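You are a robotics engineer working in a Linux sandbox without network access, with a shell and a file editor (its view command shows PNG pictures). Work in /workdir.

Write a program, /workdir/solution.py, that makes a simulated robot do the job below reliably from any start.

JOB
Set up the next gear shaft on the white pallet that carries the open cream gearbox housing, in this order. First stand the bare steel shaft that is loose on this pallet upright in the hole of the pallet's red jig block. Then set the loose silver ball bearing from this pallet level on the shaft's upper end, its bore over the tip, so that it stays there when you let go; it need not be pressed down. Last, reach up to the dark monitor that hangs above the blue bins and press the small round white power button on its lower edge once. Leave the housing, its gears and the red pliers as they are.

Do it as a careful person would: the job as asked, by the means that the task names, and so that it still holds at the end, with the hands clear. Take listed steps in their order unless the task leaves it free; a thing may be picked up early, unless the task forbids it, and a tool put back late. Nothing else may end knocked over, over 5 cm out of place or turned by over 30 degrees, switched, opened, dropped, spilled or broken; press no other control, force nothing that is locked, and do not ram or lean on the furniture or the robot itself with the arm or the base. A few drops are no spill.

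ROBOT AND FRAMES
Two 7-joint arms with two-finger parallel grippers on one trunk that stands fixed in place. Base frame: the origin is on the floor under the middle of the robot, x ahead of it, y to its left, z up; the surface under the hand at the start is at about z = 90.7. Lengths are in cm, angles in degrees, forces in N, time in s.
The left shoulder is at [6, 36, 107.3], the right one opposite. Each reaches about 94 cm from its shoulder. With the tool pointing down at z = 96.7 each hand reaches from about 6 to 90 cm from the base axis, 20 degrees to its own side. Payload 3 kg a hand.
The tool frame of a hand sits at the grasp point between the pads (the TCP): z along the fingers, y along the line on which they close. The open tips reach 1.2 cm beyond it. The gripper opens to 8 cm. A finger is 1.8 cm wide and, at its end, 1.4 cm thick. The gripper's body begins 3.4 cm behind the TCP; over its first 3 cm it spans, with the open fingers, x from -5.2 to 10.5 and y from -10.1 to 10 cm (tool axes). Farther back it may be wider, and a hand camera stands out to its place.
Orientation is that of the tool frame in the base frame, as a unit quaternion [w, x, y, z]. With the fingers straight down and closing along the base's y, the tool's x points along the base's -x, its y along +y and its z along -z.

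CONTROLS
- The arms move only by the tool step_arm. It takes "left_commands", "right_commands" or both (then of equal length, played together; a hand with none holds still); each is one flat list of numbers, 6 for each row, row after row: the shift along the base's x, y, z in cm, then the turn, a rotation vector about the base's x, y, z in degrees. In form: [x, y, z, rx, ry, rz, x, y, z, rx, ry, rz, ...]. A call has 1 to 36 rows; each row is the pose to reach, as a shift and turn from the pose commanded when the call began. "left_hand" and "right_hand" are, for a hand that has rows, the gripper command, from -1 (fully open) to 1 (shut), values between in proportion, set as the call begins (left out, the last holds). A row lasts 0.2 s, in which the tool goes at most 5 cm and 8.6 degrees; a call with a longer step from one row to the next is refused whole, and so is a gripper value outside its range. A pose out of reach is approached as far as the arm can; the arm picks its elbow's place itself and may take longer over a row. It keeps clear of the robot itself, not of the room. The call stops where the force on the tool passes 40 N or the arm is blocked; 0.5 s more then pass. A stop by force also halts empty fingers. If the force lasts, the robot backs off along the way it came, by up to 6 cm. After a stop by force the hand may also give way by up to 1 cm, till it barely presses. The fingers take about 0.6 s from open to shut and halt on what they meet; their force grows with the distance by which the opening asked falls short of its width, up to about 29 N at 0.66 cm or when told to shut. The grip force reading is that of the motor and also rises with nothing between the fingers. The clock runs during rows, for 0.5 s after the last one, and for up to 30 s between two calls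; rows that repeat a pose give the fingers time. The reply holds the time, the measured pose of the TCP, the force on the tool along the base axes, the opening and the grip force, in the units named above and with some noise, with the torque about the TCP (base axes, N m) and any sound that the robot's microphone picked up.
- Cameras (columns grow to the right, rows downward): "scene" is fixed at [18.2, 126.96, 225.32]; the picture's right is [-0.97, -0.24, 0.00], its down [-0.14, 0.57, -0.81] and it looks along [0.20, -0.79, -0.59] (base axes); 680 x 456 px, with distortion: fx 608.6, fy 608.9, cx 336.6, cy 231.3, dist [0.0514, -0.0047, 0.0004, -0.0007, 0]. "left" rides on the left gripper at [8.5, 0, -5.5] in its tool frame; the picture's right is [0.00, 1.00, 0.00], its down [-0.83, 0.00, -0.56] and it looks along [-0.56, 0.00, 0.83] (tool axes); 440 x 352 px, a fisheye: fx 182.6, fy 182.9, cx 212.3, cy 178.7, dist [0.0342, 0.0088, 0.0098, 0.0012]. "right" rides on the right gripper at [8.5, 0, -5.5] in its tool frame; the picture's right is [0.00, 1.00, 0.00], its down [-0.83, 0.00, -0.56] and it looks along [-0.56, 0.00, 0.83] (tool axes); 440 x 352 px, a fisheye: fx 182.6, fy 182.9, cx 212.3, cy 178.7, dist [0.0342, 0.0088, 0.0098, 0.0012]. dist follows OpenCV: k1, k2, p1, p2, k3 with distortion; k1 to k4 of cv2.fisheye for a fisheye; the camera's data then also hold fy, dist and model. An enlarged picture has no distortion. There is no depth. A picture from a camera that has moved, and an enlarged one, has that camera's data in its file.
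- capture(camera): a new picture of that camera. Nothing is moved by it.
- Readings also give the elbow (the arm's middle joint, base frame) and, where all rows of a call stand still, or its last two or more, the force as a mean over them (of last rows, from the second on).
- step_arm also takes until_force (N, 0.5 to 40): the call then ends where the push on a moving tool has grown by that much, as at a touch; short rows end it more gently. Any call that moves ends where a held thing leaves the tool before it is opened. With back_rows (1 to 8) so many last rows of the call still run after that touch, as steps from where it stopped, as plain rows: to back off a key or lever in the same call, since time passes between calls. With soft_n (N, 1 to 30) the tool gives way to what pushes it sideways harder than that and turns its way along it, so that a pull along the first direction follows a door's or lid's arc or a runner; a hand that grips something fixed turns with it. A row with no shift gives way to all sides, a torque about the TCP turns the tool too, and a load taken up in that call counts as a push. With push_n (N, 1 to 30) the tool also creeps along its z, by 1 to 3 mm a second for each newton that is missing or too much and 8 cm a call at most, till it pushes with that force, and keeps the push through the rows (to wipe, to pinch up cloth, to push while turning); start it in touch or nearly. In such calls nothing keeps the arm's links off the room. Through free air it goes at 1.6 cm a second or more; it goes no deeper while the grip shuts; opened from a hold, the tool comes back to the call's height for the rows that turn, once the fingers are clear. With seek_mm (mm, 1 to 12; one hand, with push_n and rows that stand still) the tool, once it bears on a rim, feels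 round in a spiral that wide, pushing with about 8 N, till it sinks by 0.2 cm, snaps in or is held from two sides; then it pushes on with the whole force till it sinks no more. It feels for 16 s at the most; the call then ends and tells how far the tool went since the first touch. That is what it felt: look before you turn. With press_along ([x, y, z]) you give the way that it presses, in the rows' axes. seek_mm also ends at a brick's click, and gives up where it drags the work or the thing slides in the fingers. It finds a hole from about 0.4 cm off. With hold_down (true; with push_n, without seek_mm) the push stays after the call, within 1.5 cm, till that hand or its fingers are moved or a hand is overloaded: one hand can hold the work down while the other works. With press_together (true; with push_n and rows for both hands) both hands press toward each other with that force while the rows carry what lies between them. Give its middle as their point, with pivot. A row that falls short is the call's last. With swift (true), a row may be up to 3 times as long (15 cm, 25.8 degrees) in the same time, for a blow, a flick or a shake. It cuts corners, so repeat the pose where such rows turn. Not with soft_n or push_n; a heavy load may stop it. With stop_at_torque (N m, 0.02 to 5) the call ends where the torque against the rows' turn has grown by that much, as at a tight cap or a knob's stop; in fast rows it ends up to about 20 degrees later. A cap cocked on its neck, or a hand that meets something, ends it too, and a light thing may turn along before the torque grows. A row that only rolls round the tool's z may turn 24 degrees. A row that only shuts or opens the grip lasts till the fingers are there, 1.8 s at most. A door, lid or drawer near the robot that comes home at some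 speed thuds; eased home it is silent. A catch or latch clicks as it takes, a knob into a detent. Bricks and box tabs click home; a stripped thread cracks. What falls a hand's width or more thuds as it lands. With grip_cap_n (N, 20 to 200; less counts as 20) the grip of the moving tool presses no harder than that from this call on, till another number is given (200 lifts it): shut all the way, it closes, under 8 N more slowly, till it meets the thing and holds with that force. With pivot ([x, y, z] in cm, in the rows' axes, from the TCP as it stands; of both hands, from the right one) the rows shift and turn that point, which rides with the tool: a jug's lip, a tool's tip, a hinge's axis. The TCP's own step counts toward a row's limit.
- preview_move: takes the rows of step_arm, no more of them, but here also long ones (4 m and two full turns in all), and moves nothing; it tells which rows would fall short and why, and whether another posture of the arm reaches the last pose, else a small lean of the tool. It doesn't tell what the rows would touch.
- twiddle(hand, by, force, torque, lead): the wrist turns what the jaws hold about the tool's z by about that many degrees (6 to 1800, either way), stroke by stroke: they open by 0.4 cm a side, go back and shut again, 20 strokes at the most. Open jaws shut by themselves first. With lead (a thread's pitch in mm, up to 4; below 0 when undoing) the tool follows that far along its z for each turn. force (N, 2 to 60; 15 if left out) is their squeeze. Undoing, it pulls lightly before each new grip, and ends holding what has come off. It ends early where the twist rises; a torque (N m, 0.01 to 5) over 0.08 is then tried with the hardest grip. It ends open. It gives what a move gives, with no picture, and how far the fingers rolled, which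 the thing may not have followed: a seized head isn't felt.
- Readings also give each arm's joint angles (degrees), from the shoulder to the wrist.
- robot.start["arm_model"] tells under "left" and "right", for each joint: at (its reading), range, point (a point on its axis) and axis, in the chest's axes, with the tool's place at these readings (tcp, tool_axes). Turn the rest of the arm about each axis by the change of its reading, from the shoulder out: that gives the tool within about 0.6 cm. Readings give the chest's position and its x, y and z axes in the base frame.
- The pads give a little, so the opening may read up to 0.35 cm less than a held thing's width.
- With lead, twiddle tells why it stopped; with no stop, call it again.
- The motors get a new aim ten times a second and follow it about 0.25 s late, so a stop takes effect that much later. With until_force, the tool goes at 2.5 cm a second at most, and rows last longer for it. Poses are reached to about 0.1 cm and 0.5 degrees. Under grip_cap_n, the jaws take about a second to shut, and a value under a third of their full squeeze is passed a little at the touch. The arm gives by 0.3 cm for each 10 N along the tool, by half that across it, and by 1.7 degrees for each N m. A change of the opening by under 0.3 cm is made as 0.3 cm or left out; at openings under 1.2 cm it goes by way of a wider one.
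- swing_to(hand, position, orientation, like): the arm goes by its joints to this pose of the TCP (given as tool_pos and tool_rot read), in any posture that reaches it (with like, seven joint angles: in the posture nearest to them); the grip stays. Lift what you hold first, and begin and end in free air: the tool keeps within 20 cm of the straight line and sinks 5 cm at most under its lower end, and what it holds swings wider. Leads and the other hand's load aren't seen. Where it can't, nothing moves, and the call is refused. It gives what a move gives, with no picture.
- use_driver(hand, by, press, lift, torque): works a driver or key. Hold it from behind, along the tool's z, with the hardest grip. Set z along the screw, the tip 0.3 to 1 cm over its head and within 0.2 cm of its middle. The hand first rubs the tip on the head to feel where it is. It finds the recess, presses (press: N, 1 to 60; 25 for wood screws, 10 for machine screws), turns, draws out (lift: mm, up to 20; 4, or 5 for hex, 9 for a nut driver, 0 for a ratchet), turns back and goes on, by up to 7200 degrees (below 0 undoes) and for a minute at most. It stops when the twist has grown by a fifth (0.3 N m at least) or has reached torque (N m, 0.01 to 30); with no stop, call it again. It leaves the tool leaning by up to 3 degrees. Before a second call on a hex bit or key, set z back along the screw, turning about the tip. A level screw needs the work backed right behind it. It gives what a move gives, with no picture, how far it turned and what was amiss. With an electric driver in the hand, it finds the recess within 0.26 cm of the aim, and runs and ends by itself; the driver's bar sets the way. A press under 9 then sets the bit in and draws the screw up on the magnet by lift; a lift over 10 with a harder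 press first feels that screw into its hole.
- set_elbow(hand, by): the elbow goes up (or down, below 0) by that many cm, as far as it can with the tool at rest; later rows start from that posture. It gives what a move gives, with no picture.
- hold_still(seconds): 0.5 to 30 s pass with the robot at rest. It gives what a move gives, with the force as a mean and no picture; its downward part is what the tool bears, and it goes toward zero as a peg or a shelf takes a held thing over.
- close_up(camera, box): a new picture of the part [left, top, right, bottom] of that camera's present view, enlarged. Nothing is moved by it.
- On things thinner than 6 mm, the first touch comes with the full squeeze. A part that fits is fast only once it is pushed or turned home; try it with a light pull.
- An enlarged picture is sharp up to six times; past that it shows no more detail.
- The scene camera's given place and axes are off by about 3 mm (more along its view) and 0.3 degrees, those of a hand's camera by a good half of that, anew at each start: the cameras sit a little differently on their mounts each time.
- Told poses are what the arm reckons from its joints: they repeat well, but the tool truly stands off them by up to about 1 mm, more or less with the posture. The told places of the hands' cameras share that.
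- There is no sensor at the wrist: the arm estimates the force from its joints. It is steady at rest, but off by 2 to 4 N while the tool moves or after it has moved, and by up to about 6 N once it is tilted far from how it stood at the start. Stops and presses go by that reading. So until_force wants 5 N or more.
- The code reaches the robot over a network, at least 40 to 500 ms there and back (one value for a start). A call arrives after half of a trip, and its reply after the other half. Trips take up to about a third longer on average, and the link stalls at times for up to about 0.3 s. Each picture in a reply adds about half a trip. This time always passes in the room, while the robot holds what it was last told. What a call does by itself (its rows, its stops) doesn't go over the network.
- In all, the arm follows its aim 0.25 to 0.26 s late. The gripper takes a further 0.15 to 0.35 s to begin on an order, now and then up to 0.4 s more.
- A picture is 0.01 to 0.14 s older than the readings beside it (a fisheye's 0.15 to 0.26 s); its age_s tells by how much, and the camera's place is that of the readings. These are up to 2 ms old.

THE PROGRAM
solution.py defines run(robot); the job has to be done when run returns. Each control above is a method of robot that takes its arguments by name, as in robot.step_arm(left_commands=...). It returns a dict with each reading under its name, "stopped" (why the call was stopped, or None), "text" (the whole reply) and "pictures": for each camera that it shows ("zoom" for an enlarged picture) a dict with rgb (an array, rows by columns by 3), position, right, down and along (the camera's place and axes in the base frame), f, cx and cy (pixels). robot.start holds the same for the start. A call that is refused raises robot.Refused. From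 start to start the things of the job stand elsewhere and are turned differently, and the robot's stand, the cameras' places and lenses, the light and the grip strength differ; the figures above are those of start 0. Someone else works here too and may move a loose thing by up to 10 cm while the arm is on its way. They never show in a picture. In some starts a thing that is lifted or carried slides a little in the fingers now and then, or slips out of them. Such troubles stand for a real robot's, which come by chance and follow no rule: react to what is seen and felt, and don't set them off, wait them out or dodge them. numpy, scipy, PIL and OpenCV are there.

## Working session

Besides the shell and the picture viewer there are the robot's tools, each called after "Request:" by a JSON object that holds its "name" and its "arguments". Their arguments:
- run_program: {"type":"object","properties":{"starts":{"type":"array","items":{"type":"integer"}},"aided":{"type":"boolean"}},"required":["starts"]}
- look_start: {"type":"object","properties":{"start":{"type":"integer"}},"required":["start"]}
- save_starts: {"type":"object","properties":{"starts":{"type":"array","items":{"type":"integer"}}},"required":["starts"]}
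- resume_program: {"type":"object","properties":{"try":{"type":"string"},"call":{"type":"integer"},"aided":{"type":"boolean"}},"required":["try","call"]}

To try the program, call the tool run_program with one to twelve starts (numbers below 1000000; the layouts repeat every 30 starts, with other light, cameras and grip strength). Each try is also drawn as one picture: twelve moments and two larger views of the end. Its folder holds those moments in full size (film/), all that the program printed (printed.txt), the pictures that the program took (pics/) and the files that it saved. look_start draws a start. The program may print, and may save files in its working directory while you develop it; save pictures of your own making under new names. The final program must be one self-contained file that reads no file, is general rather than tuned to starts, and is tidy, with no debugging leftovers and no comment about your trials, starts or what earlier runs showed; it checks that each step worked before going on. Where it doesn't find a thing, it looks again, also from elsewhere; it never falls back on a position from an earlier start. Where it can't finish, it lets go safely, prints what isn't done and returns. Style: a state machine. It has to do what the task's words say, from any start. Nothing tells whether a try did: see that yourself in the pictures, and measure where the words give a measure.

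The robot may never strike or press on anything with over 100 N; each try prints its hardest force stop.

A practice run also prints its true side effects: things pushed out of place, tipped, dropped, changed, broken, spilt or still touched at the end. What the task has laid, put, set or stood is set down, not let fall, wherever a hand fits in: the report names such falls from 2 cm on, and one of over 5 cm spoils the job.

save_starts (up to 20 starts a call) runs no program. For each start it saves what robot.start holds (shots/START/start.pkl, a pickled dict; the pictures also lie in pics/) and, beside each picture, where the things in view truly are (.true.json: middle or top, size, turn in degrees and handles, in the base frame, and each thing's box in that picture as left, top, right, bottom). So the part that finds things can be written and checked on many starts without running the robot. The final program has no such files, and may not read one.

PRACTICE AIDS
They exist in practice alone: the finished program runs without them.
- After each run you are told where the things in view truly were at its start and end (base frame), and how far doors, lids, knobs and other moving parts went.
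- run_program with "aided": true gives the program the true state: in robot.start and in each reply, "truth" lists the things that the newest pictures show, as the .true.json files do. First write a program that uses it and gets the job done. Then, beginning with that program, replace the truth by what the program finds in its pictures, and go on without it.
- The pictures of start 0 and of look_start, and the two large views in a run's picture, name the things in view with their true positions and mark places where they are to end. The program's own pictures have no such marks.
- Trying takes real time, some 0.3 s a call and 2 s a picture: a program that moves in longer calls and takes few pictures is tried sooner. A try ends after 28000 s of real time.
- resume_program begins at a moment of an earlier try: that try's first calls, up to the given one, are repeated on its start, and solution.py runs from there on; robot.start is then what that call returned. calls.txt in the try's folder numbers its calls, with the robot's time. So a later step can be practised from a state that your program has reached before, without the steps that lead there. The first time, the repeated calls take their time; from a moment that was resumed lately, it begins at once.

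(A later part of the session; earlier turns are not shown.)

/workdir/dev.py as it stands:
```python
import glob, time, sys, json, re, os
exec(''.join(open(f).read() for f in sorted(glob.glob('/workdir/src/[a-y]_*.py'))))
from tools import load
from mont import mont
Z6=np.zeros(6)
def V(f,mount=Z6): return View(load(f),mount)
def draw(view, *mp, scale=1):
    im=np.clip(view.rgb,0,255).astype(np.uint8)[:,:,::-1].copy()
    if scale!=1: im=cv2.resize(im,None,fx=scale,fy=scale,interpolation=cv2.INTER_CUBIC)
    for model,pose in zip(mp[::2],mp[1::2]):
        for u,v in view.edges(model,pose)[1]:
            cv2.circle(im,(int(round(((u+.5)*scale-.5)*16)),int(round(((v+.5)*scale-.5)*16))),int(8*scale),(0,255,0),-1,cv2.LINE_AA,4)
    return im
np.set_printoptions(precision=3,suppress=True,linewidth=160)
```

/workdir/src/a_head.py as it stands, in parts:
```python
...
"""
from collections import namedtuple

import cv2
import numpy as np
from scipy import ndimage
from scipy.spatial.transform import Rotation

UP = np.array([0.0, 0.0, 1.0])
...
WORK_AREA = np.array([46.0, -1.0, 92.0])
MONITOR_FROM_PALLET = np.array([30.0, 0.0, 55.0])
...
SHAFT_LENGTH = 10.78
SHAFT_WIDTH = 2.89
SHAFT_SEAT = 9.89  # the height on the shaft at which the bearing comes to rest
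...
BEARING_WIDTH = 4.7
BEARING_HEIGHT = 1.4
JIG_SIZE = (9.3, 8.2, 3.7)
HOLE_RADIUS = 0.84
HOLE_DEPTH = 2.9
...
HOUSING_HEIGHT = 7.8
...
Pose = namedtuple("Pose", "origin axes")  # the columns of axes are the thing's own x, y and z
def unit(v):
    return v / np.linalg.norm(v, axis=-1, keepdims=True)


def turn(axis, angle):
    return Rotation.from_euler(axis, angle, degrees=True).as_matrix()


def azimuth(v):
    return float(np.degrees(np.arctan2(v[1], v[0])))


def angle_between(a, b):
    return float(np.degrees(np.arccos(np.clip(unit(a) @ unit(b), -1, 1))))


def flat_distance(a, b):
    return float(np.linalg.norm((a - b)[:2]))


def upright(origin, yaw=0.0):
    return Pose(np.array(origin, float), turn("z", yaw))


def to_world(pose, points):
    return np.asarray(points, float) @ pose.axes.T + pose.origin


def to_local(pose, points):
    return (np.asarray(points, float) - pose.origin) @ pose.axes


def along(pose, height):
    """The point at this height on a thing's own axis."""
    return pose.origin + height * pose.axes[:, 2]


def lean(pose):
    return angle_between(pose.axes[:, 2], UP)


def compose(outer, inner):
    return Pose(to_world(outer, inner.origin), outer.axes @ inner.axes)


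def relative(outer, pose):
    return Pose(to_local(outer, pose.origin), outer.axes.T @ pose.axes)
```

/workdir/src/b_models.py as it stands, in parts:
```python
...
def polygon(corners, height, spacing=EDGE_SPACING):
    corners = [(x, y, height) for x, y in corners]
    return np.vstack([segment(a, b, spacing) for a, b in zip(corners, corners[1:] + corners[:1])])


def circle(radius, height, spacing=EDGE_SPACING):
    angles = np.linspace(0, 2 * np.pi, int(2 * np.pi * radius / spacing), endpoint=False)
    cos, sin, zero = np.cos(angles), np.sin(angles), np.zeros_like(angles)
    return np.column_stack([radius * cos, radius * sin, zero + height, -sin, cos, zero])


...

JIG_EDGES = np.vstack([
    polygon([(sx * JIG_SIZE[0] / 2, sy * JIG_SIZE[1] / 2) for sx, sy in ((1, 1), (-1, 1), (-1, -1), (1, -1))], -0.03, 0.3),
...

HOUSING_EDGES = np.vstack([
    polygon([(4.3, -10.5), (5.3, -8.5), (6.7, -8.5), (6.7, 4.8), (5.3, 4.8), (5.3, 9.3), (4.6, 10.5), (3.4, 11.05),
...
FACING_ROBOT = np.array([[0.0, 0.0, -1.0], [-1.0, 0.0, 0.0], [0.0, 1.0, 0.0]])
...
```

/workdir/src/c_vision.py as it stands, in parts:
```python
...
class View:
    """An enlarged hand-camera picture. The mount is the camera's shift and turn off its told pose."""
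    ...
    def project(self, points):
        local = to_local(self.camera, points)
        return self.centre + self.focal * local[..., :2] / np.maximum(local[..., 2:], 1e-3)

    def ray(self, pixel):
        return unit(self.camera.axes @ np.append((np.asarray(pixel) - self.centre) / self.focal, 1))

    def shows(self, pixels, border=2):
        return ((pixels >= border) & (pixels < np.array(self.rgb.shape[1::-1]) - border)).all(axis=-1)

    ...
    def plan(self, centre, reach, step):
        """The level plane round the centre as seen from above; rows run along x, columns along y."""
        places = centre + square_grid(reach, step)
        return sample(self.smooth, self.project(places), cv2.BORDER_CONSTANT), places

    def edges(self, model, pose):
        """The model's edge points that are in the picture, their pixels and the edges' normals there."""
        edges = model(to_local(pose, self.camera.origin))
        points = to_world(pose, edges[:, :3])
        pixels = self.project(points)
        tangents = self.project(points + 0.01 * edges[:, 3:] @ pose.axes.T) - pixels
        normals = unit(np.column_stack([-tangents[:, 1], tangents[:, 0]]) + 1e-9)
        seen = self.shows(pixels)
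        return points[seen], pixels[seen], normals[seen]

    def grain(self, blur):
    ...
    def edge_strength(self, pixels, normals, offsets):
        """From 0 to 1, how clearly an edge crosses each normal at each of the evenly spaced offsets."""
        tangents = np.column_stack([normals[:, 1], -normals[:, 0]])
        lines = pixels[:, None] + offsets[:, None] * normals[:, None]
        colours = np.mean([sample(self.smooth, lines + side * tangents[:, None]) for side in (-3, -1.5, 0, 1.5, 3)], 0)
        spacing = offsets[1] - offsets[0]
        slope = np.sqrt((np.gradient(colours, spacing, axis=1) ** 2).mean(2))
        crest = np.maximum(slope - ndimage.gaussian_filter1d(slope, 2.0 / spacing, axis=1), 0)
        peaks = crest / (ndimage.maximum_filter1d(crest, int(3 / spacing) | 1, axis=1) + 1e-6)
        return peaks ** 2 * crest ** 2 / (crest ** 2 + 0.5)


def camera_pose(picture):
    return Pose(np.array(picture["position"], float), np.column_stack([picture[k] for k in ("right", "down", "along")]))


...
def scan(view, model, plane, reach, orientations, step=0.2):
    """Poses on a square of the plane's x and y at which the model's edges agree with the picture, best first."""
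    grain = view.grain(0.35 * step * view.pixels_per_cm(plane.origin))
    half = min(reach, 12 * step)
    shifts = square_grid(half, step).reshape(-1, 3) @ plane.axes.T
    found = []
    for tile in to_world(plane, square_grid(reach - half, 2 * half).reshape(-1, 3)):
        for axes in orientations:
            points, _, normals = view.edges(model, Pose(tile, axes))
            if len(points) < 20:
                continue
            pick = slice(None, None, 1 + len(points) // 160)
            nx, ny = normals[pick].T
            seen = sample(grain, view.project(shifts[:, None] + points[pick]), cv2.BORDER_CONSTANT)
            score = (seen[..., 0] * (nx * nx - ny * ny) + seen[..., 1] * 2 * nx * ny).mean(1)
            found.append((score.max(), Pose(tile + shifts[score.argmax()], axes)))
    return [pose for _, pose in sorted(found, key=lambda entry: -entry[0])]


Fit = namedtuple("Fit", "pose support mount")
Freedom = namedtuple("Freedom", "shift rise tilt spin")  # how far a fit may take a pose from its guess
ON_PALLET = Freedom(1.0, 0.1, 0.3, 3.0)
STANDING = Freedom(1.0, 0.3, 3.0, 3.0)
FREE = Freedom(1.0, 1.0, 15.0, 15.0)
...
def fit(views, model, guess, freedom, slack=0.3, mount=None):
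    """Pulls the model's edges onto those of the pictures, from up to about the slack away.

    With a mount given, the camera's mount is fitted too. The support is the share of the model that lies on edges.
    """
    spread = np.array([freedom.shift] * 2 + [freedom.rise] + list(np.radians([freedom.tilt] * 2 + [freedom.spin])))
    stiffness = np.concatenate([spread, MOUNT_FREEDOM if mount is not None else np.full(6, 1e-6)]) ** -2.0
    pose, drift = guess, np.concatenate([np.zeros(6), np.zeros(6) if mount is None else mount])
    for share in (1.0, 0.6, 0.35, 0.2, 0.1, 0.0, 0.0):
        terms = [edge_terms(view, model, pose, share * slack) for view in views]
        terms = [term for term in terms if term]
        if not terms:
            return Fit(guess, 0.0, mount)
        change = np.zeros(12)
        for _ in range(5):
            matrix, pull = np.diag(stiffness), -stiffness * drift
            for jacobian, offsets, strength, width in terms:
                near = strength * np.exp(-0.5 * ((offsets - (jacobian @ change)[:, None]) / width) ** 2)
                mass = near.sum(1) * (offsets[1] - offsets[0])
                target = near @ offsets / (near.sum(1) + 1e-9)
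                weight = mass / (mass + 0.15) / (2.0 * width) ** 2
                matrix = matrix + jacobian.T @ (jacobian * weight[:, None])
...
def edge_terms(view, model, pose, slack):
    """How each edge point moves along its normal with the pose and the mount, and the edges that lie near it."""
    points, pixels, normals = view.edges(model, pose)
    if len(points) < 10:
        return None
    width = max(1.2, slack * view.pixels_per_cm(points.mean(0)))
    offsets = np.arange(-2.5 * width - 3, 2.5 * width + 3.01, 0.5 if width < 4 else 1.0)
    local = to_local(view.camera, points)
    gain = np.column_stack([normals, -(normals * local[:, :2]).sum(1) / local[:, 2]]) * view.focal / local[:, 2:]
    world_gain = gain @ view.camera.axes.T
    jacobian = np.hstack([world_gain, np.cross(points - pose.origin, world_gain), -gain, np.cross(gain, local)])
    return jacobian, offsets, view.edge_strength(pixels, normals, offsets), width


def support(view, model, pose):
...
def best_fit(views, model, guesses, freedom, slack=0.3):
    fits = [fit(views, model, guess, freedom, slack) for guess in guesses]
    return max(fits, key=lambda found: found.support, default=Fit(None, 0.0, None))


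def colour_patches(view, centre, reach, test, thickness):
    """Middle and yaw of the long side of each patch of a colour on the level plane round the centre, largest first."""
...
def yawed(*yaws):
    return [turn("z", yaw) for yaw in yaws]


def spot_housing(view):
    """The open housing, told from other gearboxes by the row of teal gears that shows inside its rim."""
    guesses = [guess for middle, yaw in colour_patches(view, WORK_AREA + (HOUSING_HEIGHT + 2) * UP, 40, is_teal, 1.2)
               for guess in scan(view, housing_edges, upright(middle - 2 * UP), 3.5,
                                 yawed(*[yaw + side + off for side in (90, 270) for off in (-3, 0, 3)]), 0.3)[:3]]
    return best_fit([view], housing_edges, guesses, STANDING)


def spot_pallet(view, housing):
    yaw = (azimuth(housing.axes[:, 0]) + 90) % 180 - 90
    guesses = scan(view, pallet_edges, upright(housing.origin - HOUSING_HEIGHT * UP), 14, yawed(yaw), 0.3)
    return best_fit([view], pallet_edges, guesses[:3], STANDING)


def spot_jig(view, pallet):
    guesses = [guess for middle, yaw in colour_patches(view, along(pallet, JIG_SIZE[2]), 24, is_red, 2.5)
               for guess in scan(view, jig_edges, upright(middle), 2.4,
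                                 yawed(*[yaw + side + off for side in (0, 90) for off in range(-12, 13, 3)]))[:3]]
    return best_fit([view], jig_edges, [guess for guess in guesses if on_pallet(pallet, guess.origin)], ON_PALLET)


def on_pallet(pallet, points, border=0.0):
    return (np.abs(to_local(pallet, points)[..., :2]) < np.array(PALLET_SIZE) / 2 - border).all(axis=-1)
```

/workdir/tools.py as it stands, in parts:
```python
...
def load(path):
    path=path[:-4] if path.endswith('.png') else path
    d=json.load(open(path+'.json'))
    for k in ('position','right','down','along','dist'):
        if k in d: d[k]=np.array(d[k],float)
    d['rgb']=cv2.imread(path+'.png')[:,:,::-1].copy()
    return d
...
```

View /workdir/view/a.png

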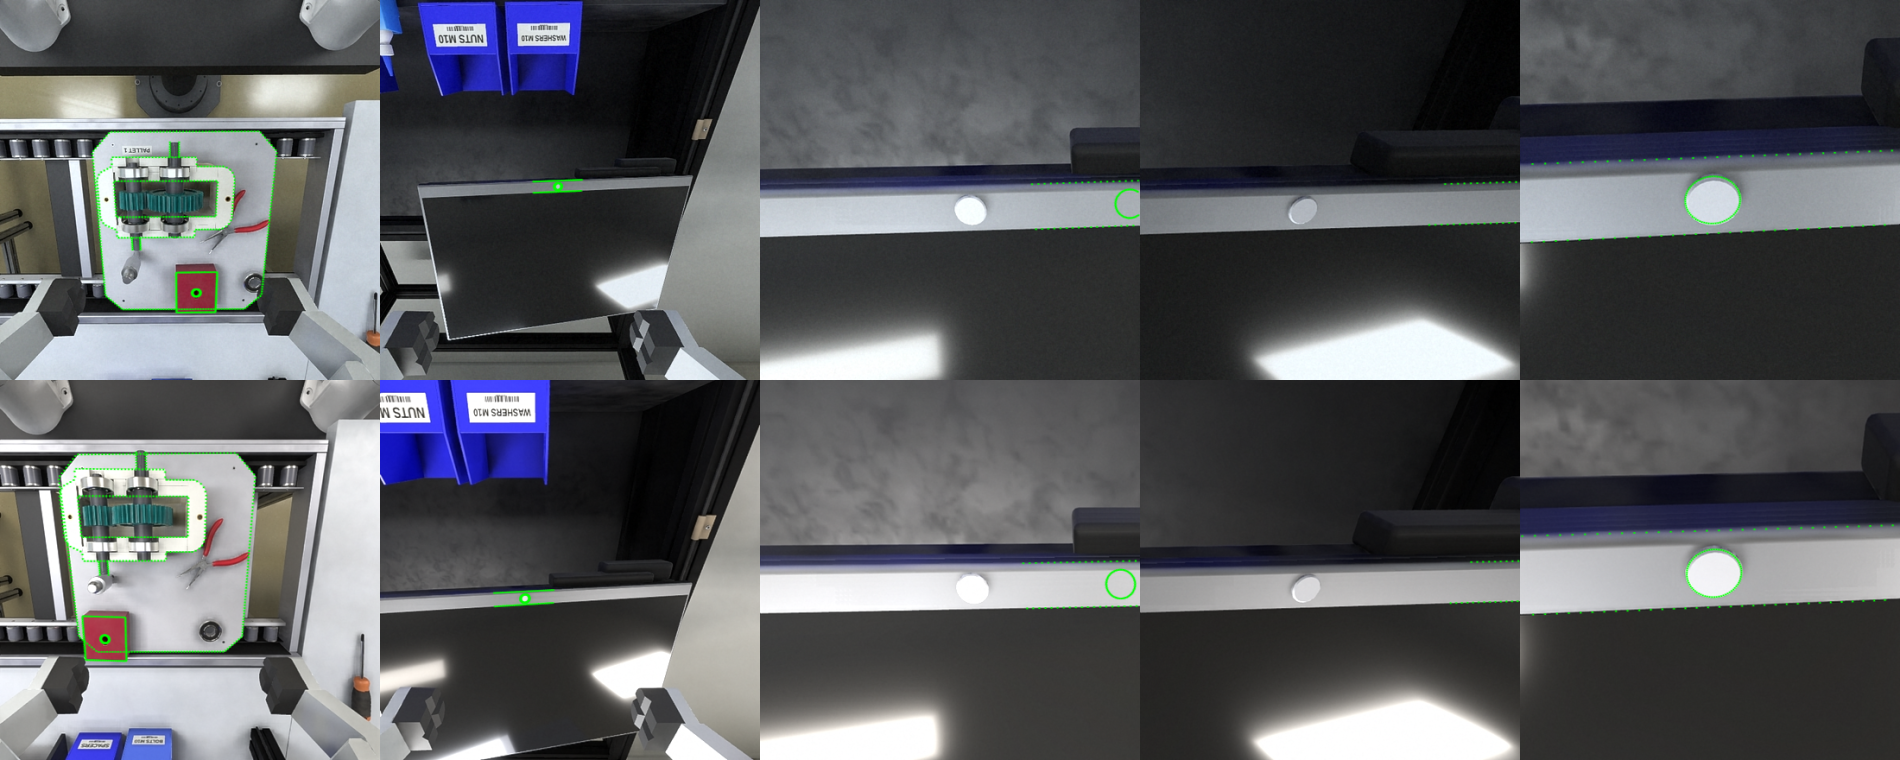

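```bash
cd /workdir && python3 - <<'E'
s=open('src/c_vision.py').read()
s=s.replace('''        """The model's edge points that are in the picture, their pixels and the edges' normals there."""''','''        """The points of the model's edges, their pixels and the edges' normals there."""''')
s=s.replace('''        normals = unit(np.column_stack([-tangents[:, 1], tangents[:, 0]]) + 1e-9)
        seen = self.shows(pixels)
        return points[seen], pixels[seen], normals[seen]
''','''        return points, pixels, unit(np.column_stack([-tangents[:, 1], tangents[:, 0]]) + 1e-9)
''')
s=s.replace('''        return peaks ** 2 * crest ** 2 / (crest ** 2 + 0.5)''','''        return self.shows(pixels)[:, None] * peaks ** 2 * crest ** 2 / (crest ** 2 + 0.5)''')
s=s.replace('''            points, _, normals = view.edges(model, Pose(tile, axes))
            if len(points) < 20:
                continue
''','''            points, pixels, normals = view.edges(model, Pose(tile, axes))
            if not view.shows(pixels).any():
                continue
''')
s=s.replace('''        terms = [term for term in terms if term]
        if not terms:
            return Fit(guess, 0.0, mount)
''','')
s=s.replace('''    if len(points) < 10:
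        return None
''','').replace('''    if len(points) < 10:
        return 0.0
''','')
s=s.replace('''    local = to_local(view.camera, points)
    gain''','''    local = np.maximum(to_local(view.camera, points), [-np.inf, -np.inf, 1.0])
    gain''')
s=s.replace('local[..., :2] / np.maximum(local[..., 2:], 1e-3)','local[..., :2] / np.maximum(local[..., 2:], 1.0)')
a=s.index('    def ray(self'); b=s.index('    def shows(')
s=s[:a]+s[b:]
s=s.replace('''def spot_jig(view, pallet):
    guesses = [guess for middle, yaw in colour_patches(view, along(pallet, JIG_SIZE[2]), 24, is_red, 2.5)
               for guess in scan(view, jig_edges, upright(middle), 2.4,
                                 yawed(*[yaw + side + off for side in (0, 90) for off in range(-12, 13, 3)]))[:3]]
    return best_fit([view], jig_edges, [guess for guess in guesses if on_pallet(pallet, guess.origin)], ON_PALLET)
''','''def spot_jig(view, pallet, model):
    guesses = [guess for middle, yaw in colour_patches(view, along(pallet, JIG_SIZE[2]), 24, is_red, 2.5)
               for guess in scan(view, model, upright(middle), 2.4,
                                 yawed(*[yaw + side + off for side in (0, 90) for off in range(-12, 13, 3)]))[:3]]
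    return best_fit([view], model, [guess for guess in guesses if on_pallet(pallet, guess.origin)], ON_PALLET)


def spot_button(view, expected):
    orientations = [axes @ FACING_ROBOT for axes in yawed(-24, -12, 0, 12, 24)]
    guesses = scan(view, button_edges, Pose(expected, FACING_ROBOT), 16, orientations, 0.12)
    return best_fit([view], button_edges, guesses[:8], FREE, 0.2)


def clutter_round(view, pallet, place, radius):
    """Points of the pallet, beyond this radius from the place, where the picture shows something other than bare top."""
    step = 0.1
    image, places = view.plan(np.append(place[:2], pallet.origin[2] + 0.5), radius + 4.0, step)
    contrast = cv2.morphologyEx(image, cv2.MORPH_GRADIENT, np.ones((3, 3), np.uint8)).max(2)
    outside = np.linalg.norm((places - place)[..., :2], axis=-1) > radius
    labels, _ = ndimage.label((contrast > 24) & outside & on_pallet(pallet, places, 0.6) & view.shows(view.project(places), 6))
    large = [label + 1 for label, (rows, columns) in enumerate(ndimage.find_objects(labels))
             if np.hypot(rows.stop - rows.start, columns.stop - columns.start) * step > 1.6]
    return places[np.isin(labels, large)]
''')
open('src/c_vision.py','w').write(s)

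s=open('src/b_models.py').read()
a=s.index('JIG_EDGES ='); b=s.index('HOUSING_EDGES =')
s=s[:a]+'''JIG_OUTLINE = polygon(np.array([(1, 1), (-1, 1), (-1, -1), (1, -1)]) * JIG_SIZE[:2] / 2, -0.03, 0.3)
JIG_HOLE = circle(HOLE_RADIUS, -0.03, 0.08)


def jig_edges(eye):
    """The jig's top; its origin is the middle of the hole's mouth."""
    return np.vstack([JIG_OUTLINE, JIG_HOLE])


def filled_jig_edges(eye):
    """The jig's top while the shaft hides its hole."""
    return JIG_OUTLINE


'''+s[b:]
open('src/b_models.py','w').write(s)

s=open('src/a_head.py').read()
s=s.replace('from collections import namedtuple\n','from collections import namedtuple\nfrom enum import Enum\n').replace('from scipy.spatial.transform','from scipy.spatial import cKDTree\nfrom scipy.spatial.transform')
s=s.replace('''def compose(outer''','''def aligning(start, end):
    """The smallest rotation that takes one direction into another."""
    return Rotation.from_rotvec(unit(np.cross(start, end) + 1e-12) * np.radians(angle_between(start, end))).as_matrix()


def shifted(pose, shift):
    return Pose(pose.origin + shift, pose.axes)


def compose(outer''')
open('src/a_head.py','w').write(s)
E
cat > src/d_hand.py <<'E'
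# ---------------------------------------------------------------- the arms

TOOL_DOWN = np.diag([-1.0, 1.0, -1.0])
FINGER_TIP = 1.2  # how far the fingers reach beyond the TCP
FULL_OPENING = 8.0
FULL_STRETCH = 70.0  # from the shoulder to the wrist
WRIST_RANGE = 145.0  # the yaw that the wrist gives to either side of its middle
TOUCH = 7.0


class Setback(Exception):
    """A step did not work out; the text says how."""


def tool_pose(position, yaw=0.0, pitch=0.0):
    """Fingers down with the camera looking along the yaw; the pitch raises the fingers in that direction."""
    return Pose(np.array(position, float), turn("z", yaw) @ turn("y", -pitch) @ TOOL_DOWN)


class Hand:
    """One arm with its gripper and its camera."""

    def __init__(self, robot, side):
        self.robot, self.side = robot, side
        self.outward = 1.0 if side == "left" else -1.0
        self.shoulder = np.array(robot.start["chest position"]) + [6.0, 36.0 * self.outward, 0.0]
        self.rest = tool_pose(self.shoulder + [38.0, 2.0 * self.outward, 14.0])
        self.note(robot.start)
        self.lens = robot.start["pictures"][side]
        self.camera = relative(self.pose, camera_pose(self.lens))
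        self.mount = np.zeros(6)
        self.calibrated = False

    def note(self, reply):
        w, x, y, z = reply[self.side + "_tool_rot"]
        self.pose = Pose(np.array(reply[self.side + "_tool_pos"], float), Rotation.from_quat([x, y, z, w]).as_matrix())
        self.opening = reply[self.side + "_opening"]
        self.stopped = reply["stopped"]
        self.said = reply["text"]

    def stretch(self, pose):
        """How far the wrist has to be from the shoulder for this pose."""
        x, y, z = to_local(pose, self.shoulder)
        return float(np.hypot(np.hypot(x, y) - 8.8, z + 21.0))

    def middle_yaw(self, point):
        """The yaw at which the wrist is in the middle of its range when the tool is at this point."""
        return azimuth(point - self.shoulder) - 45.0 * self.outward

    def yaw_and_tilt(self, pose):
        _, _, z, w = Rotation.from_matrix(pose.axes @ TOOL_DOWN.T).as_quat()
        middle = self.middle_yaw(pose.origin)
        yaw = middle + (2 * np.degrees(np.arctan2(z, w)) - middle + 180) % 360 - 180
        return yaw, Rotation.from_matrix(turn("z", -yaw) @ pose.axes @ TOOL_DOWN.T).as_rotvec()

    def twist(self, pose):
        """How far this pose turns the wrist from its middle."""
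        return abs(self.yaw_and_tilt(pose)[0] - self.middle_yaw(pose.origin))

    def reaches(self, pose):
        return self.stretch(pose) <= FULL_STRETCH and self.twist(pose) <= WRIST_RANGE

    def route(self, start, goal, stride):
        """Poses from start to goal, a row apart, that turn the wrist the way its range allows."""
        (yaw, tilt), (last_yaw, last_tilt) = self.yaw_and_tilt(start), self.yaw_and_tilt(goal)
        swing = abs(last_yaw - yaw) + np.degrees(np.linalg.norm(last_tilt - tilt))
        count = int(np.ceil(max(np.linalg.norm(goal.origin - start.origin) / stride, swing / 7.0, 1e-3)))
        return [Pose(start.origin + share * (goal.origin - start.origin),
                     turn("z", yaw + share * (last_yaw - yaw))
                     @ Rotation.from_rotvec(tilt + share * (last_tilt - tilt)).as_matrix() @ TOOL_DOWN)
                for share in np.arange(1, count + 1) / count]

    def step(self, poses, **options):
        turns = Rotation.from_matrix([pose.axes @ self.pose.axes.T for pose in poses]).as_rotvec(degrees=True)
        rows = np.hstack([[pose.origin - self.pose.origin for pose in poses], turns])
        self.note(self.robot.step_arm(**{self.side + "_commands": rows.ravel().tolist()}, **options))

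    def miss(self, pose):
        """How far the tool is from a pose; three degrees count as a centimetre."""
        angle = np.degrees(Rotation.from_matrix(pose.axes @ self.pose.axes.T).magnitude())
        return max(np.linalg.norm(pose.origin - self.pose.origin), angle / 3)

    def follow(self, poses, **options):
        """Goes through the poses and comes to rest at the last."""
        poses = poses + poses[-1:] * 2
        for first in range(0, len(poses), 24):
            leg = poses[first:first + 24]
            self.step(leg, **options)
            if self.stopped or self.miss(leg[-1]) > 0.5:
                raise Setback(f"the {self.side} hand fell short: {self.stopped or 'out of reach'}")

    def move(self, goal, stride=4.0, **options):
        self.follow(self.route(self.pose, goal, stride), **options)

    def settle(self, goal):
        """A short move that is repeated until the tool stands exactly at the goal."""
        for _ in range(3):
            self.move(goal, 0.6, until_force=TOUCH)
            if np.linalg.norm(goal.origin - self.pose.origin) < 0.05:
                break

    def feel_towards(self, goal):
        """Moves slowly until the tool or its load touches something, at most to the goal."""
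        self.step(self.route(self.pose, goal, 0.25)[:34] + [goal] * 2, until_force=TOUCH)

    def set_opening(self, opening):
        self.step([self.pose] * 7, **{self.side + "_hand": 1.0 - 2.0 * opening / FULL_OPENING})

    def viewpoint(self, target, yaw, distance, slant, pitch=0.0):
        """A pose in reach from which the camera sees the target at this distance and slant from the vertical."""
        axes = tool_pose(target, yaw, pitch).axes
        pose = Pose(target + distance * (turn("z", yaw) @ turn("y", -slant) @ UP) - axes @ self.camera.origin, axes)
        while self.stretch(pose) > FULL_STRETCH - 1.0:
            pose = shifted(pose, 0.5 * unit((self.shoulder - pose.origin) * [1, 1, 0]))
        return pose

    def look(self, target, radius):
        """An enlarged picture of the ball of this radius round the target."""
        x, y, z = sight = to_local(compose(self.pose, self.camera), target)
        off_axis = min(np.arctan2(np.hypot(x, y), z), 1.3)
        distorted = off_axis * (1 + np.dot(self.lens["dist"], off_axis ** np.array([2, 4, 6, 8])))
        middle = np.array([self.lens["cx"], self.lens["cy"]]) + self.lens["f"] * distorted * unit(sight[:2] + 1e-9)
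        half = int(np.clip(self.lens["f"] * np.arctan2(radius, np.linalg.norm(sight)), 30, 115))
        left, top = np.clip(middle - half, 0, np.array(self.lens["rgb"].shape[1::-1]) - 2 * half).astype(int).tolist()
        reply = self.robot.close_up(camera=self.side, box=[left, top, left + 2 * half, top + 2 * half])
        return View(reply["pictures"]["zoom"], self.mount)


E
cat > src/e_clear.py <<'E'
# ---------------------------------------------------------------- keeping clear
# A block is the lowest and the highest corner of a box in a thing's own frame.

HAND_BLOCKS = [([-2, -10.1, -5], [2, 10.1, -3.4]), ([-3.1, -10.1, -11], [3.1, 10.1, -5]),  # body
               ([-5.2, -2, -8], [-2.9, 2, -4.3]), ([7.3, -1.6, -7.7], [10.7, 1.6, -4.6]),  # fittings and camera
               ([3, -0.6, -10], [7.3, 0.6, -6.5])]
WRIST_BLOCKS = [([-4.5, -4.5, -17], [4.5, 4.5, -11]), ([-7, -7, -28], [7, 7, -17])]
HOUSING_BLOCKS = [([-5.5, -11.1, -7.8], [5.5, 11.1, 0]), ([-6.7, -8.5, -4], [6.7, 4.8, 0]),  # case
                  ([-5.1, -7.7, 0], [5.1, 3.7, 2.4]), ([-1.5, -3.4, 0], [1.5, 6, 4.7]),  # bearings and gears
                  ([6.7, -6.1, -0.8], [9.1, -4.5, 0.8]), ([-9.1, 0.5, -0.8], [-6.7, 2.1, 0.8])]  # shaft ends
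STATION_BLOCKS = [([19.3, -90, -9], [40, 90, 1.4]), ([-25, -90, -9], [-19.3, 90, 1.4]),  # rails, in the pallet's frame
                  ([35, -90, -9], [60, 90, 90]), ([22, -30, 52], [40, 27, 90])]  # shelves and monitor
JIG_BLOCKS = [([-JIG_SIZE[0] / 2, -JIG_SIZE[1] / 2, -JIG_SIZE[2]], [JIG_SIZE[0] / 2, JIG_SIZE[1] / 2, 0])]
SHAFT_BLOCKS = [([-0.7, -0.7, 0], [0.7, 0.7, SHAFT_LENGTH]), ([-1.4, -1.4, 4.4], [1.4, 1.4, 8.5])]
BEARING_BLOCKS = [([-2.3, -2.3, 0], [2.3, 2.3, BEARING_HEIGHT])]


def skin(blocks, spacing):
    """Points all over the faces of the blocks."""
    points = []
    for low, high in blocks:
        ticks = [np.linspace(a, b, 1 + int(np.ceil((b - a) / spacing))) for a, b in zip(low, high)]
        grid = np.stack(np.meshgrid(*ticks), axis=-1).reshape(-1, 3)
        points.append(grid[(np.isclose(grid, low) | np.isclose(grid, high)).any(axis=1)])
    return np.vstack(points)


HAND_SKIN = np.vstack([skin(HAND_BLOCKS, 1.3), skin(WRIST_BLOCKS, 3.0)])


def finger_skin(opening):
    finger = skin([([-0.9, 0, -1], [0.9, 1.4, FINGER_TIP]), ([-1.05, 0.6, -3.4], [1.05, 2.6, -1.6])], 0.6) + [0, opening / 2, 0]
    return np.vstack([finger, finger * [1, -1, 1]])


def clearance(points, obstacles):
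    """The smallest gap between the points and the obstacles, which are poses with their blocks; below 0 inside."""
    gap = np.inf
    for pose, blocks in obstacles:
        local = to_local(pose, points)
        for low, high in blocks:
            beyond = np.maximum(low - local, local - high)
            gap = min(gap, (np.linalg.norm(np.maximum(beyond, 0), axis=1) + np.minimum(beyond.max(axis=1), 0)).min())
    return gap


E
cat > src/f_job.py <<'E'
# ---------------------------------------------------------------- the job

class Part(namedtuple("Part", "name edges placed_edges blocks width length grips slant base_edges seat mouth hover")):
    """A thing to be placed.

    grips: pitches of the tool against the part, each with the TCP's height on it, in order of preference
    slant: the slant from which it is best looked at
    seat:  its height in the end, in the frame of its base, which is the thing it is put in or on
    mouth: how far above the seat it may first touch the base
    hover: how far above the seat it leaves the base in view
    """

    def middle(self, pose):
        return along(pose, self.length / 2)


SHAFT = Part("shaft", shaft_edges, seated_shaft_edges, SHAFT_BLOCKS, SHAFT_WIDTH, SHAFT_LENGTH,
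             grips=[(0, 7.9), (-20, 7.7), (20, 7.7), (45, 6.9), (-65, 6.9)], slant=27,
             base_edges=jig_edges, seat=-HOLE_DEPTH, mouth=HOLE_DEPTH, hover=HOLE_DEPTH + 3.0)
BEARING = Part("bearing", bearing_edges, bearing_edges, BEARING_BLOCKS, BEARING_WIDTH, BEARING_HEIGHT,
               grips=[(0, 1.2), (-20, 1.2), (20, 1.2), (-35, 1.2), (35, 1.2)], slant=12,
               base_edges=seated_shaft_edges, seat=SHAFT_SEAT, mouth=SHAFT_LENGTH - SHAFT_SEAT, hover=4.6)

STEPS = ["stand the shaft in the jig", "set the bearing on the shaft", "press the monitor's power button"]
SURE = 0.6  # the support from which a fit to close pictures is trusted
LIKELY = 0.45  # the same for a wide picture
GRIP_PLAY = 1.6  # how much wider than the part the fingers are opened
MAX_SETBACKS = 12


class State(Enum):
    SURVEY = "survey"
    FIND_PART = "find_part"
    PICK_PART = "pick_part"
    PLACE_PART = "place_part"
    CHECK_PART = "check_part"
    FIND_BUTTON = "find_button"
    PRESS_BUTTON = "press_button"
    RECOVER = "recover"
    GIVE_UP = "give_up"
    PARK = "park"
    END = None


class Job:
    """The state machine. Each state is a method that returns the next state or raises a Setback."""

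    def __init__(self, robot):
        self.robot = robot
        self.hands = [Hand(robot, "right"), Hand(robot, "left")]
        self.hand = self.hands[0]
        self.steps_done = 0
        self.setbacks = 0
        self.pallet = self.housing = self.jig = self.button = None
        self.places = {}  # the pose of each part that has been seen and is not in the hand, by name
        self.clutter = np.zeros((0, 3))
        self.load = None  # the pose of the held part in the tool's frame
        self.taken_from = None

    def run(self):
        state = State.SURVEY
        while state is not State.END:
            try:
                state = getattr(self, state.value)()
            except (Setback, self.robot.Refused) as trouble:
                print(f"Setback in {state.name}: {trouble}")
                self.setbacks += 1
                state = {State.GIVE_UP: State.PARK, State.PARK: State.END}.get(state, State.RECOVER)
        for step in STEPS[self.steps_done:]:
            print("Not done:", step)

    @property
    def part(self):
        return (SHAFT, BEARING, None, None)[self.steps_done]

    @property
    def base(self):
        return self.jig if self.part is SHAFT else self.places[SHAFT.name]

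    # ------------------------------------------------------------ states

    def survey(self):
        """Finds the pallet by its housing, and the jig on it."""
        for hand in self.hands:
            hand.move(hand.rest)
        for back, aside in ((0, 0), (0, -14), (0, 14), (6, 0)):
            self.hand.move(tool_pose(WORK_AREA + [-back, aside, 34], pitch=-10))
            view = self.hand.look(WORK_AREA + [0, aside, 0], 30)
            housing = spot_housing(view)
            if housing.support < LIKELY:
                continue
            pallet = spot_pallet(view, housing.pose)
            if pallet.support < LIKELY:
                continue
            self.housing, self.pallet = (upright(pose.origin, azimuth(pose.axes[:, 0])) for pose in (housing.pose, pallet.pose))
            self.find_jig(view)
            self.calibrate()
            return State.FIND_PART
        raise Setback("the pallet with the open housing is not in sight")

    def find_part(self):
        """Searches wide pictures for the loose part, and measures it from close by."""
        part = self.part
        self.places.pop(part.name, None)
        for view in self.overviews():
            spotted = self.spot_part(view)
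            if spotted.support < LIKELY:
                continue
            self.take_hand_for(tool_pose(along(spotted.pose, part.length)), tool_pose(along(self.base, part.seat + 8)))
            if self.examine(part.edges, spotted.pose):
                return State.PICK_PART
        raise Setback(f"the {part.name} is not in sight")

    def pick_part(self):
        part, hand = self.part, self.hand
        grasp = self.plan_grasp()
        hand.set_opening(part.width + GRIP_PLAY)
        self.travel(shifted(grasp, 6.5 * UP))
        self.confirm_part_unmoved()
        hand.move(grasp, 0.5, until_force=TOUCH)
        self.confirm_part_unmoved()
        hand.set_opening(0.0)
        if abs(hand.opening - part.width) > 0.45:
            hand.set_opening(part.width + GRIP_PLAY)
            raise Setback(f"the fingers did not close on the {part.name}")
        self.taken_from = self.places.pop(part.name)
        self.load = relative(hand.pose, self.taken_from)
        return State.PLACE_PART

    def place_part(self):
        """Lines the part up over its base, lowers it until it bears, and lets go once it is seen to be home."""
        part, hand = self.part, self.hand
        self.line_up()
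        home = self.plan_placing()
        hand.settle(shifted(home, (part.mouth + 0.5) * UP))
        hand.feel_towards(shifted(home, -0.4 * UP))
        held = self.measure_load(hand.look(along(compose(hand.pose, self.load), part.length * 0.7), 6))
        if held.origin[2] - along(self.base, part.seat)[2] > 0.3:
            hand.move(shifted(home, part.hover * UP), 1.0)
            raise Setback(f"the {part.name} stopped short of its seat")
        self.let_go()
        return State.CHECK_PART

    def check_part(self):
        """Looks whether the part stands where it belongs with the hand away."""
        part = self.part
        seat = upright(along(self.base, part.seat))
        if not self.examine(part.placed_edges, seat):
            print(f"The {part.name} is not on its seat; searching for it.")
            return State.FIND_PART
        pose = self.places[part.name]
        if lean(pose) > 5 or flat_distance(pose.origin, seat.origin) > 0.35 or abs(pose.origin[2] - seat.origin[2]) > 0.45:
            self.setbacks += 1
            return State.PICK_PART if self.setbacks <= MAX_SETBACKS else State.GIVE_UP
        self.steps_done += 1
        return State.FIND_PART if self.part else State.FIND_BUTTON

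    def find_button(self):
        expected = self.pallet.origin + MONITOR_FROM_PALLET
        self.take_hand_for(tool_pose(expected, pitch=100))
        hand = self.hand
        self.travel(self.ready_pose())
        for yaw, aside in ((0, 0), (-15, 0), (15, 0), (0, 14), (0, -14)):
            target = expected + [0, aside, 0]
            hand.move(hand.viewpoint(target, yaw, 33, 120, 90))
            view = hand.look(target, 15)
            button = spot_button(view, target)
            if button.support < 0.75:
                continue
            views = [view]
            for side, distance in ((-15, 28), (20, 21)):
                hand.move(hand.viewpoint(button.pose.origin, yaw + side * hand.outward, distance, 118, 90))
                views.append(hand.look(button.pose.origin, 6))
                button = refit_button(views, button.pose)
                if button.support < 0.75:
                    break
            else:
                self.button = button.pose
                return State.PRESS_BUTTON
        raise Setback("the power button is not in sight")

    def press_button(self):
        """Pushes the button square on with the shut fingers and backs off in the same move."""
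        hand = self.hand
        hand.set_opening(0.0)
        hand.move(self.before_button(9.0))
        views = [hand.look(self.button.origin, 5)]
        hand.move(self.before_button(3.0), 1.0, until_force=TOUCH)
        views.append(hand.look(self.button.origin, 4.5))
        seen = fit(views, button_edges, self.button, Freedom(0.3, 0.3, 1.0, 1.0), 0.2)
        if seen.support < SURE:
            raise Setback("the power button is not in front of the fingers")
        self.button = seen.pose
        hand.settle(self.before_button(0.8))
        push = [self.before_button(gap) for gap in np.arange(0.6, -0.9, -0.2)]
        hand.step(push + [self.before_button(gap) for gap in (0.2, 1.2, 2.2)], until_force=TOUCH + 1, back_rows=3)
        if "click" not in hand.said:
            raise Setback("the power button did not click")
        self.steps_done += 1
        return State.PARK

    def recover(self):
        """Picks the job up again after a setback."""
        if self.setbacks > MAX_SETBACKS:
            return State.GIVE_UP
        if self.jig is None or not self.hands[0].calibrated:
            return State.SURVEY
        if self.part is None:
            self.leave_monitor()
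            return State.FIND_BUTTON
        if self.load is None:
            return State.FIND_PART
        if self.holds():
            return State.PLACE_PART
        self.load = None
        return State.CHECK_PART

    def give_up(self):
        """Puts a held part back where it was taken from."""
        if self.load is not None and self.holds():
            spot = compose(self.taken_from, relative(self.load, upright([0, 0, 0])))
            self.travel(shifted(spot, 2.5 * UP))
            self.hand.feel_towards(shifted(spot, -0.5 * UP))
            self.let_go()
        return State.PARK

    def park(self):
        self.leave_monitor()
        self.rest_hand()
        return State.END

    # ------------------------------------------------------------ looking

    def overviews(self):
        """Wide pictures of the pallet, each from another side."""
        for ahead, twist in ((6, 0), (6, 90), (6, -90), (-6, 0), (12, 0)):
            hand, target = self.hand, to_world(self.pallet, [ahead, 0, 0])
            self.travel(hand.viewpoint(target, hand.middle_yaw(target) + twist, 30, 12))
            yield hand.look(target, 21)

    def jig_model(self):
        return filled_jig_edges if self.steps_done else jig_edges

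    def find_jig(self, view):
        for view in itertools.chain([view], self.overviews()):
            found = spot_jig(view, self.pallet, self.jig_model())
            if found.support >= SURE:
                self.move_jig(found.pose)
                return
        raise Setback("the jig is not in sight")

    def move_jig(self, pose):
        self.jig = upright(pose.origin, azimuth(pose.axes[:, 0]))
        if self.steps_done:
            self.places[SHAFT.name] = shifted(self.jig, SHAFT.seat * UP)

    def calibrate(self):
        """Finds how the camera sits on the hand, from the jig as seen with the hand turned three ways."""
        hand, model = self.hand, self.jig_model()
        for _ in range(3):
            views, middle = [], hand.middle_yaw(self.jig.origin)
            for twist, pitch in ((-110, 0), (0, 25), (110, 0)):
                self.travel(hand.viewpoint(self.jig.origin, middle - twist * hand.outward, 23, 15 + 0.6 * pitch, pitch))
                views.append(hand.look(self.jig.origin, 9))
            found = fit(views, model, self.jig, Freedom(1.0, 0.5, 0.2, 3.0), 0.6, hand.mount)
            if min(support(view, model, found.pose) for view in views) >= SURE:
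                hand.mount, hand.calibrated = found.mount, True
                rise = found.pose.origin[2] - JIG_SIZE[2] - self.pallet.origin[2]
                self.pallet = shifted(self.pallet, rise * UP)
                self.housing = shifted(self.housing, (self.pallet.origin[2] + HOUSING_HEIGHT - self.housing.origin[2]) * UP)
                self.move_jig(found.pose)
                return
            self.find_jig(next(self.overviews()))
        raise Setback("the camera cannot be calibrated on the jig")

    def spot_part(self, view):
        """The likeliest place of the loose part in a wide picture."""
        part = self.part
        guesses = [guess for guess in scan(view, part.edges, self.pallet, 19, yawed(0))
                   if on_pallet(self.pallet, guess.origin, -1.0)
                   and clearance([along(guess, 0.7)], self.obstacles()) > 0.3]
        return best_fit([view], part.edges, guesses[:8], ON_PALLET, 0.2)

    def examine(self, model, guess):
        """Measures the part from two sides, notes its place, and tells whether it was there."""
        part, hand, views = self.part, self.hand, []
        target = part.middle(guess)
        middle = hand.middle_yaw(target)
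        first = np.clip(hand.yaw_and_tilt(hand.pose)[0], middle - 120, middle + 120)
        for yaw in (first, first + (90 if first < middle else -90)):
            self.travel(hand.viewpoint(target, yaw, 22, part.slant))
            views.append(hand.look(target, 7.5))
        nearby = scan(views[-1], model, upright(guess.origin), 1.2, [guess.axes], 0.1)
        found = best_fit(views, model, [guess] + nearby[:1], FREE)
        if min(support(view, model, found.pose) for view in views) < LIKELY or found.support < SURE:
            return False
        self.places[part.name] = found.pose
        if part is BEARING:
            self.clutter = np.vstack([clutter_round(view, self.pallet, part.middle(found.pose), 2.9) for view in views])
        return True

    def confirm_part_unmoved(self):
        part, pose = self.part, self.places[self.part.name]
        seen = fit([self.hand.look(part.middle(pose), 6.5)], part.placed_edges, pose, STANDING, 0.15)
        if seen.support < SURE or flat_distance(part.middle(seen.pose), part.middle(pose)) > 0.35:
            raise Setback(f"the {part.name} is no longer where it was seen")

    def measure_load(self, view):
        """Finds the held part in a picture, even if it has slid or swung between the pads, and returns its pose."""
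        part, tool = self.part, self.hand.pose
        if not self.holds():
            raise Setback(f"the {part.name} has left the fingers")
        expected = compose(tool, self.load)
        found = fit([view], part.placed_edges, expected, FREE, 0.15)
        if found.support < 0.75:
            guesses = [expected]
            for angle in range(-48, 49, 6):
                swung = compose(Pose(tool.origin, tool.axes @ turn("y", angle)), self.load)
                guesses += scan(view, part.placed_edges, Pose(swung.origin, tool.axes @ turn("x", 90)), 1.8, [swung.axes], 0.15)
            found = best_fit([view], part.placed_edges, guesses, FREE, 0.2)
        if found.support < SURE:
            raise Setback(f"the {part.name} cannot be made out between the fingers")
        self.load = relative(tool, found.pose)
        return found.pose

    # ------------------------------------------------------------ moving

    def holds(self):
        return self.hand.opening > 1.0

    def obstacles(self, without=None):
        things = [(self.pallet, STATION_BLOCKS), (self.housing, HOUSING_BLOCKS), (self.jig, JIG_BLOCKS)]
        things += [(self.places.get(part.name), part.blocks) for part in (SHAFT, BEARING) if part is not without]
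        return [(pose, blocks) for pose, blocks in things if pose is not None]

    def travel(self, goal):
        """Goes to the goal straight, or else over the lowest level at which hand and load stay clear."""
        hand, obstacles = self.hand, self.obstacles()
        points, stride = np.vstack([HAND_SKIN, finger_skin(hand.opening)]), 4.0
        if self.load is not None:
            points, stride = np.vstack([points, to_world(self.load, skin(self.part.blocks, 1.0))]), 2.0

        def is_clear(start, end):
            swept = np.vstack([to_world(pose, points) for pose in [start] + hand.route(start, end, 2.0)])
            return clearance(swept, obstacles) > 1.3 and swept[:, 2].min() > self.pallet.origin[2] + 2.5

        if is_clear(hand.pose, goal):
            return hand.move(goal, stride)
        for level in max(hand.pose.origin[2], goal.origin[2]) + np.arange(20):
            start, end = (shifted(pose, (level - pose.origin[2]) * UP) for pose in (hand.pose, goal))
            if is_clear(start, end):
                return hand.follow(hand.route(hand.pose, start, 1.5) + [start] + hand.route(start, end, stride)
                                   + [end] + hand.route(end, goal, 1.5))
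        raise Setback("there is no clear way")

    def ready_pose(self):
        """Over the pallet, and far enough back for the wrist to rise past the monitor."""
        return tool_pose(self.pallet.origin + [0, 8 * self.hand.outward, 25])

    def rest_hand(self):
        if self.pallet is not None and self.hand.miss(self.hand.rest) > 2:
            self.travel(self.ready_pose())
        self.hand.move(self.hand.rest)

    def take_hand_for(self, *poses):
        """Changes hands if the one at work would have to stretch for these poses and the other less so."""
        def stretch(hand):
            return max(hand.stretch(pose) for pose in poses)

        other = min(self.hands, key=stretch)
        if other is not self.hand and stretch(self.hand) > FULL_STRETCH - 5:
            self.rest_hand()
            self.hand = other
            other.move(self.ready_pose())
        if not self.hand.calibrated:
            self.calibrate()

    def plan_grasp(self):
        """The tool's pose on the part that leaves the most room, with no more pitch than is needed."""
        part, hand, pose = self.part, self.hand, self.places[self.part.name]
        fingers, obstacles, floor = finger_skin(part.width + GRIP_PLAY), self.obstacles(part), self.pallet.origin[2]
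        clutter = cKDTree(self.clutter[:, :2])
        best_merit, best = -np.inf, None
        for pitch, height in part.grips:
            for spin in range(0, 360, 5):
                grasp = compose(pose, tool_pose(height * UP, spin, pitch))
                lift = max(0.0, floor + 0.25 - to_world(grasp, fingers)[:, 2].min())
                grasp = shifted(grasp, lift * UP)
                tips, body = to_world(grasp, fingers), to_world(grasp, HAND_SKIN)
                if lift > 0.65 or body[:, 2].min() < floor + 0.6 or not hand.reaches(shifted(grasp, 6.5 * UP)):
                    continue
                room = clearance(np.vstack([points + rise * UP for points in (tips, body) for rise in (0, 3)]), obstacles)
                low = tips[tips[:, 2] < floor + 1.6]
                if len(low) and clutter.n:
                    room = min(room, clutter.query(low[:, :2])[0].min())
                merit = min(room, 1.5) - abs(pitch) / 30 - hand.twist(grasp) / 1000
                if room > 0.15 and merit > best_merit:
                    best_merit, best = merit, grasp
            if best_merit > 0.7:
                break
        if best is None:
            raise Setback(f"there is no room to grasp the {part.name}")
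        return best

    def plan_placing(self):
        """The tool's pose that has the held part upright on its seat, turned as little as leaves room."""
        part, hand = self.part, self.hand
        points = np.vstack([HAND_SKIN, finger_skin(part.width + GRIP_PLAY)])
        obstacles = self.obstacles(SHAFT)
        level = aligning(hand.pose.axes @ self.load.axes[:, 2], UP) @ hand.pose.axes
        for needed in (1.5, 0.4):
            for spin in sorted(range(-180, 180, 10), key=abs):
                axes = turn("z", spin) @ level
                home = Pose(along(self.base, part.seat) - axes @ self.load.origin, axes)
                if hand.reaches(shifted(home, part.hover * UP)) and clearance(to_world(home, points), obstacles) > needed:
                    return home
        raise Setback(f"there is no room to set the {part.name} down")

    def line_up(self):
        """Hovers over the base until one picture shows both it and the held part where they are thought to be."""
        part, hand = self.part, self.hand
        for _ in range(5):
            self.travel(shifted(self.plan_placing(), part.hover * UP))
            mouth = along(self.base, part.seat + part.mouth)
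            view = hand.look((mouth + hand.pose.origin) / 2 + (1.5 if part is SHAFT else -1.0) * UP, 8)
            held = self.measure_load(view)
            base = fit([view], part.base_edges, self.base, ON_PALLET if part is SHAFT else Freedom(1.0, 0.1, 1.0, 1.0), 0.25)
            if base.support < LIKELY:
                self.find_jig(view)
                continue
            if part is SHAFT:
                self.move_jig(base.pose)
            else:
                self.places[SHAFT.name] = base.pose
            if lean(held) < 2 and flat_distance(held.origin, along(self.base, part.seat)) < 0.5:
                return
        raise Setback(f"the {part.name} cannot be lined up")

    def let_go(self):
        part, hand = self.part, self.hand
        hand.set_opening(part.width + GRIP_PLAY)
        self.places[part.name], self.load = compose(hand.pose, self.load), None
        hand.move(shifted(hand.pose, 6.5 * UP), 1.0)

    def before_button(self, gap):
        """The tool's pose square to the button with this gap before the finger tips and the camera below."""
        x, y, z = self.button.axes.T
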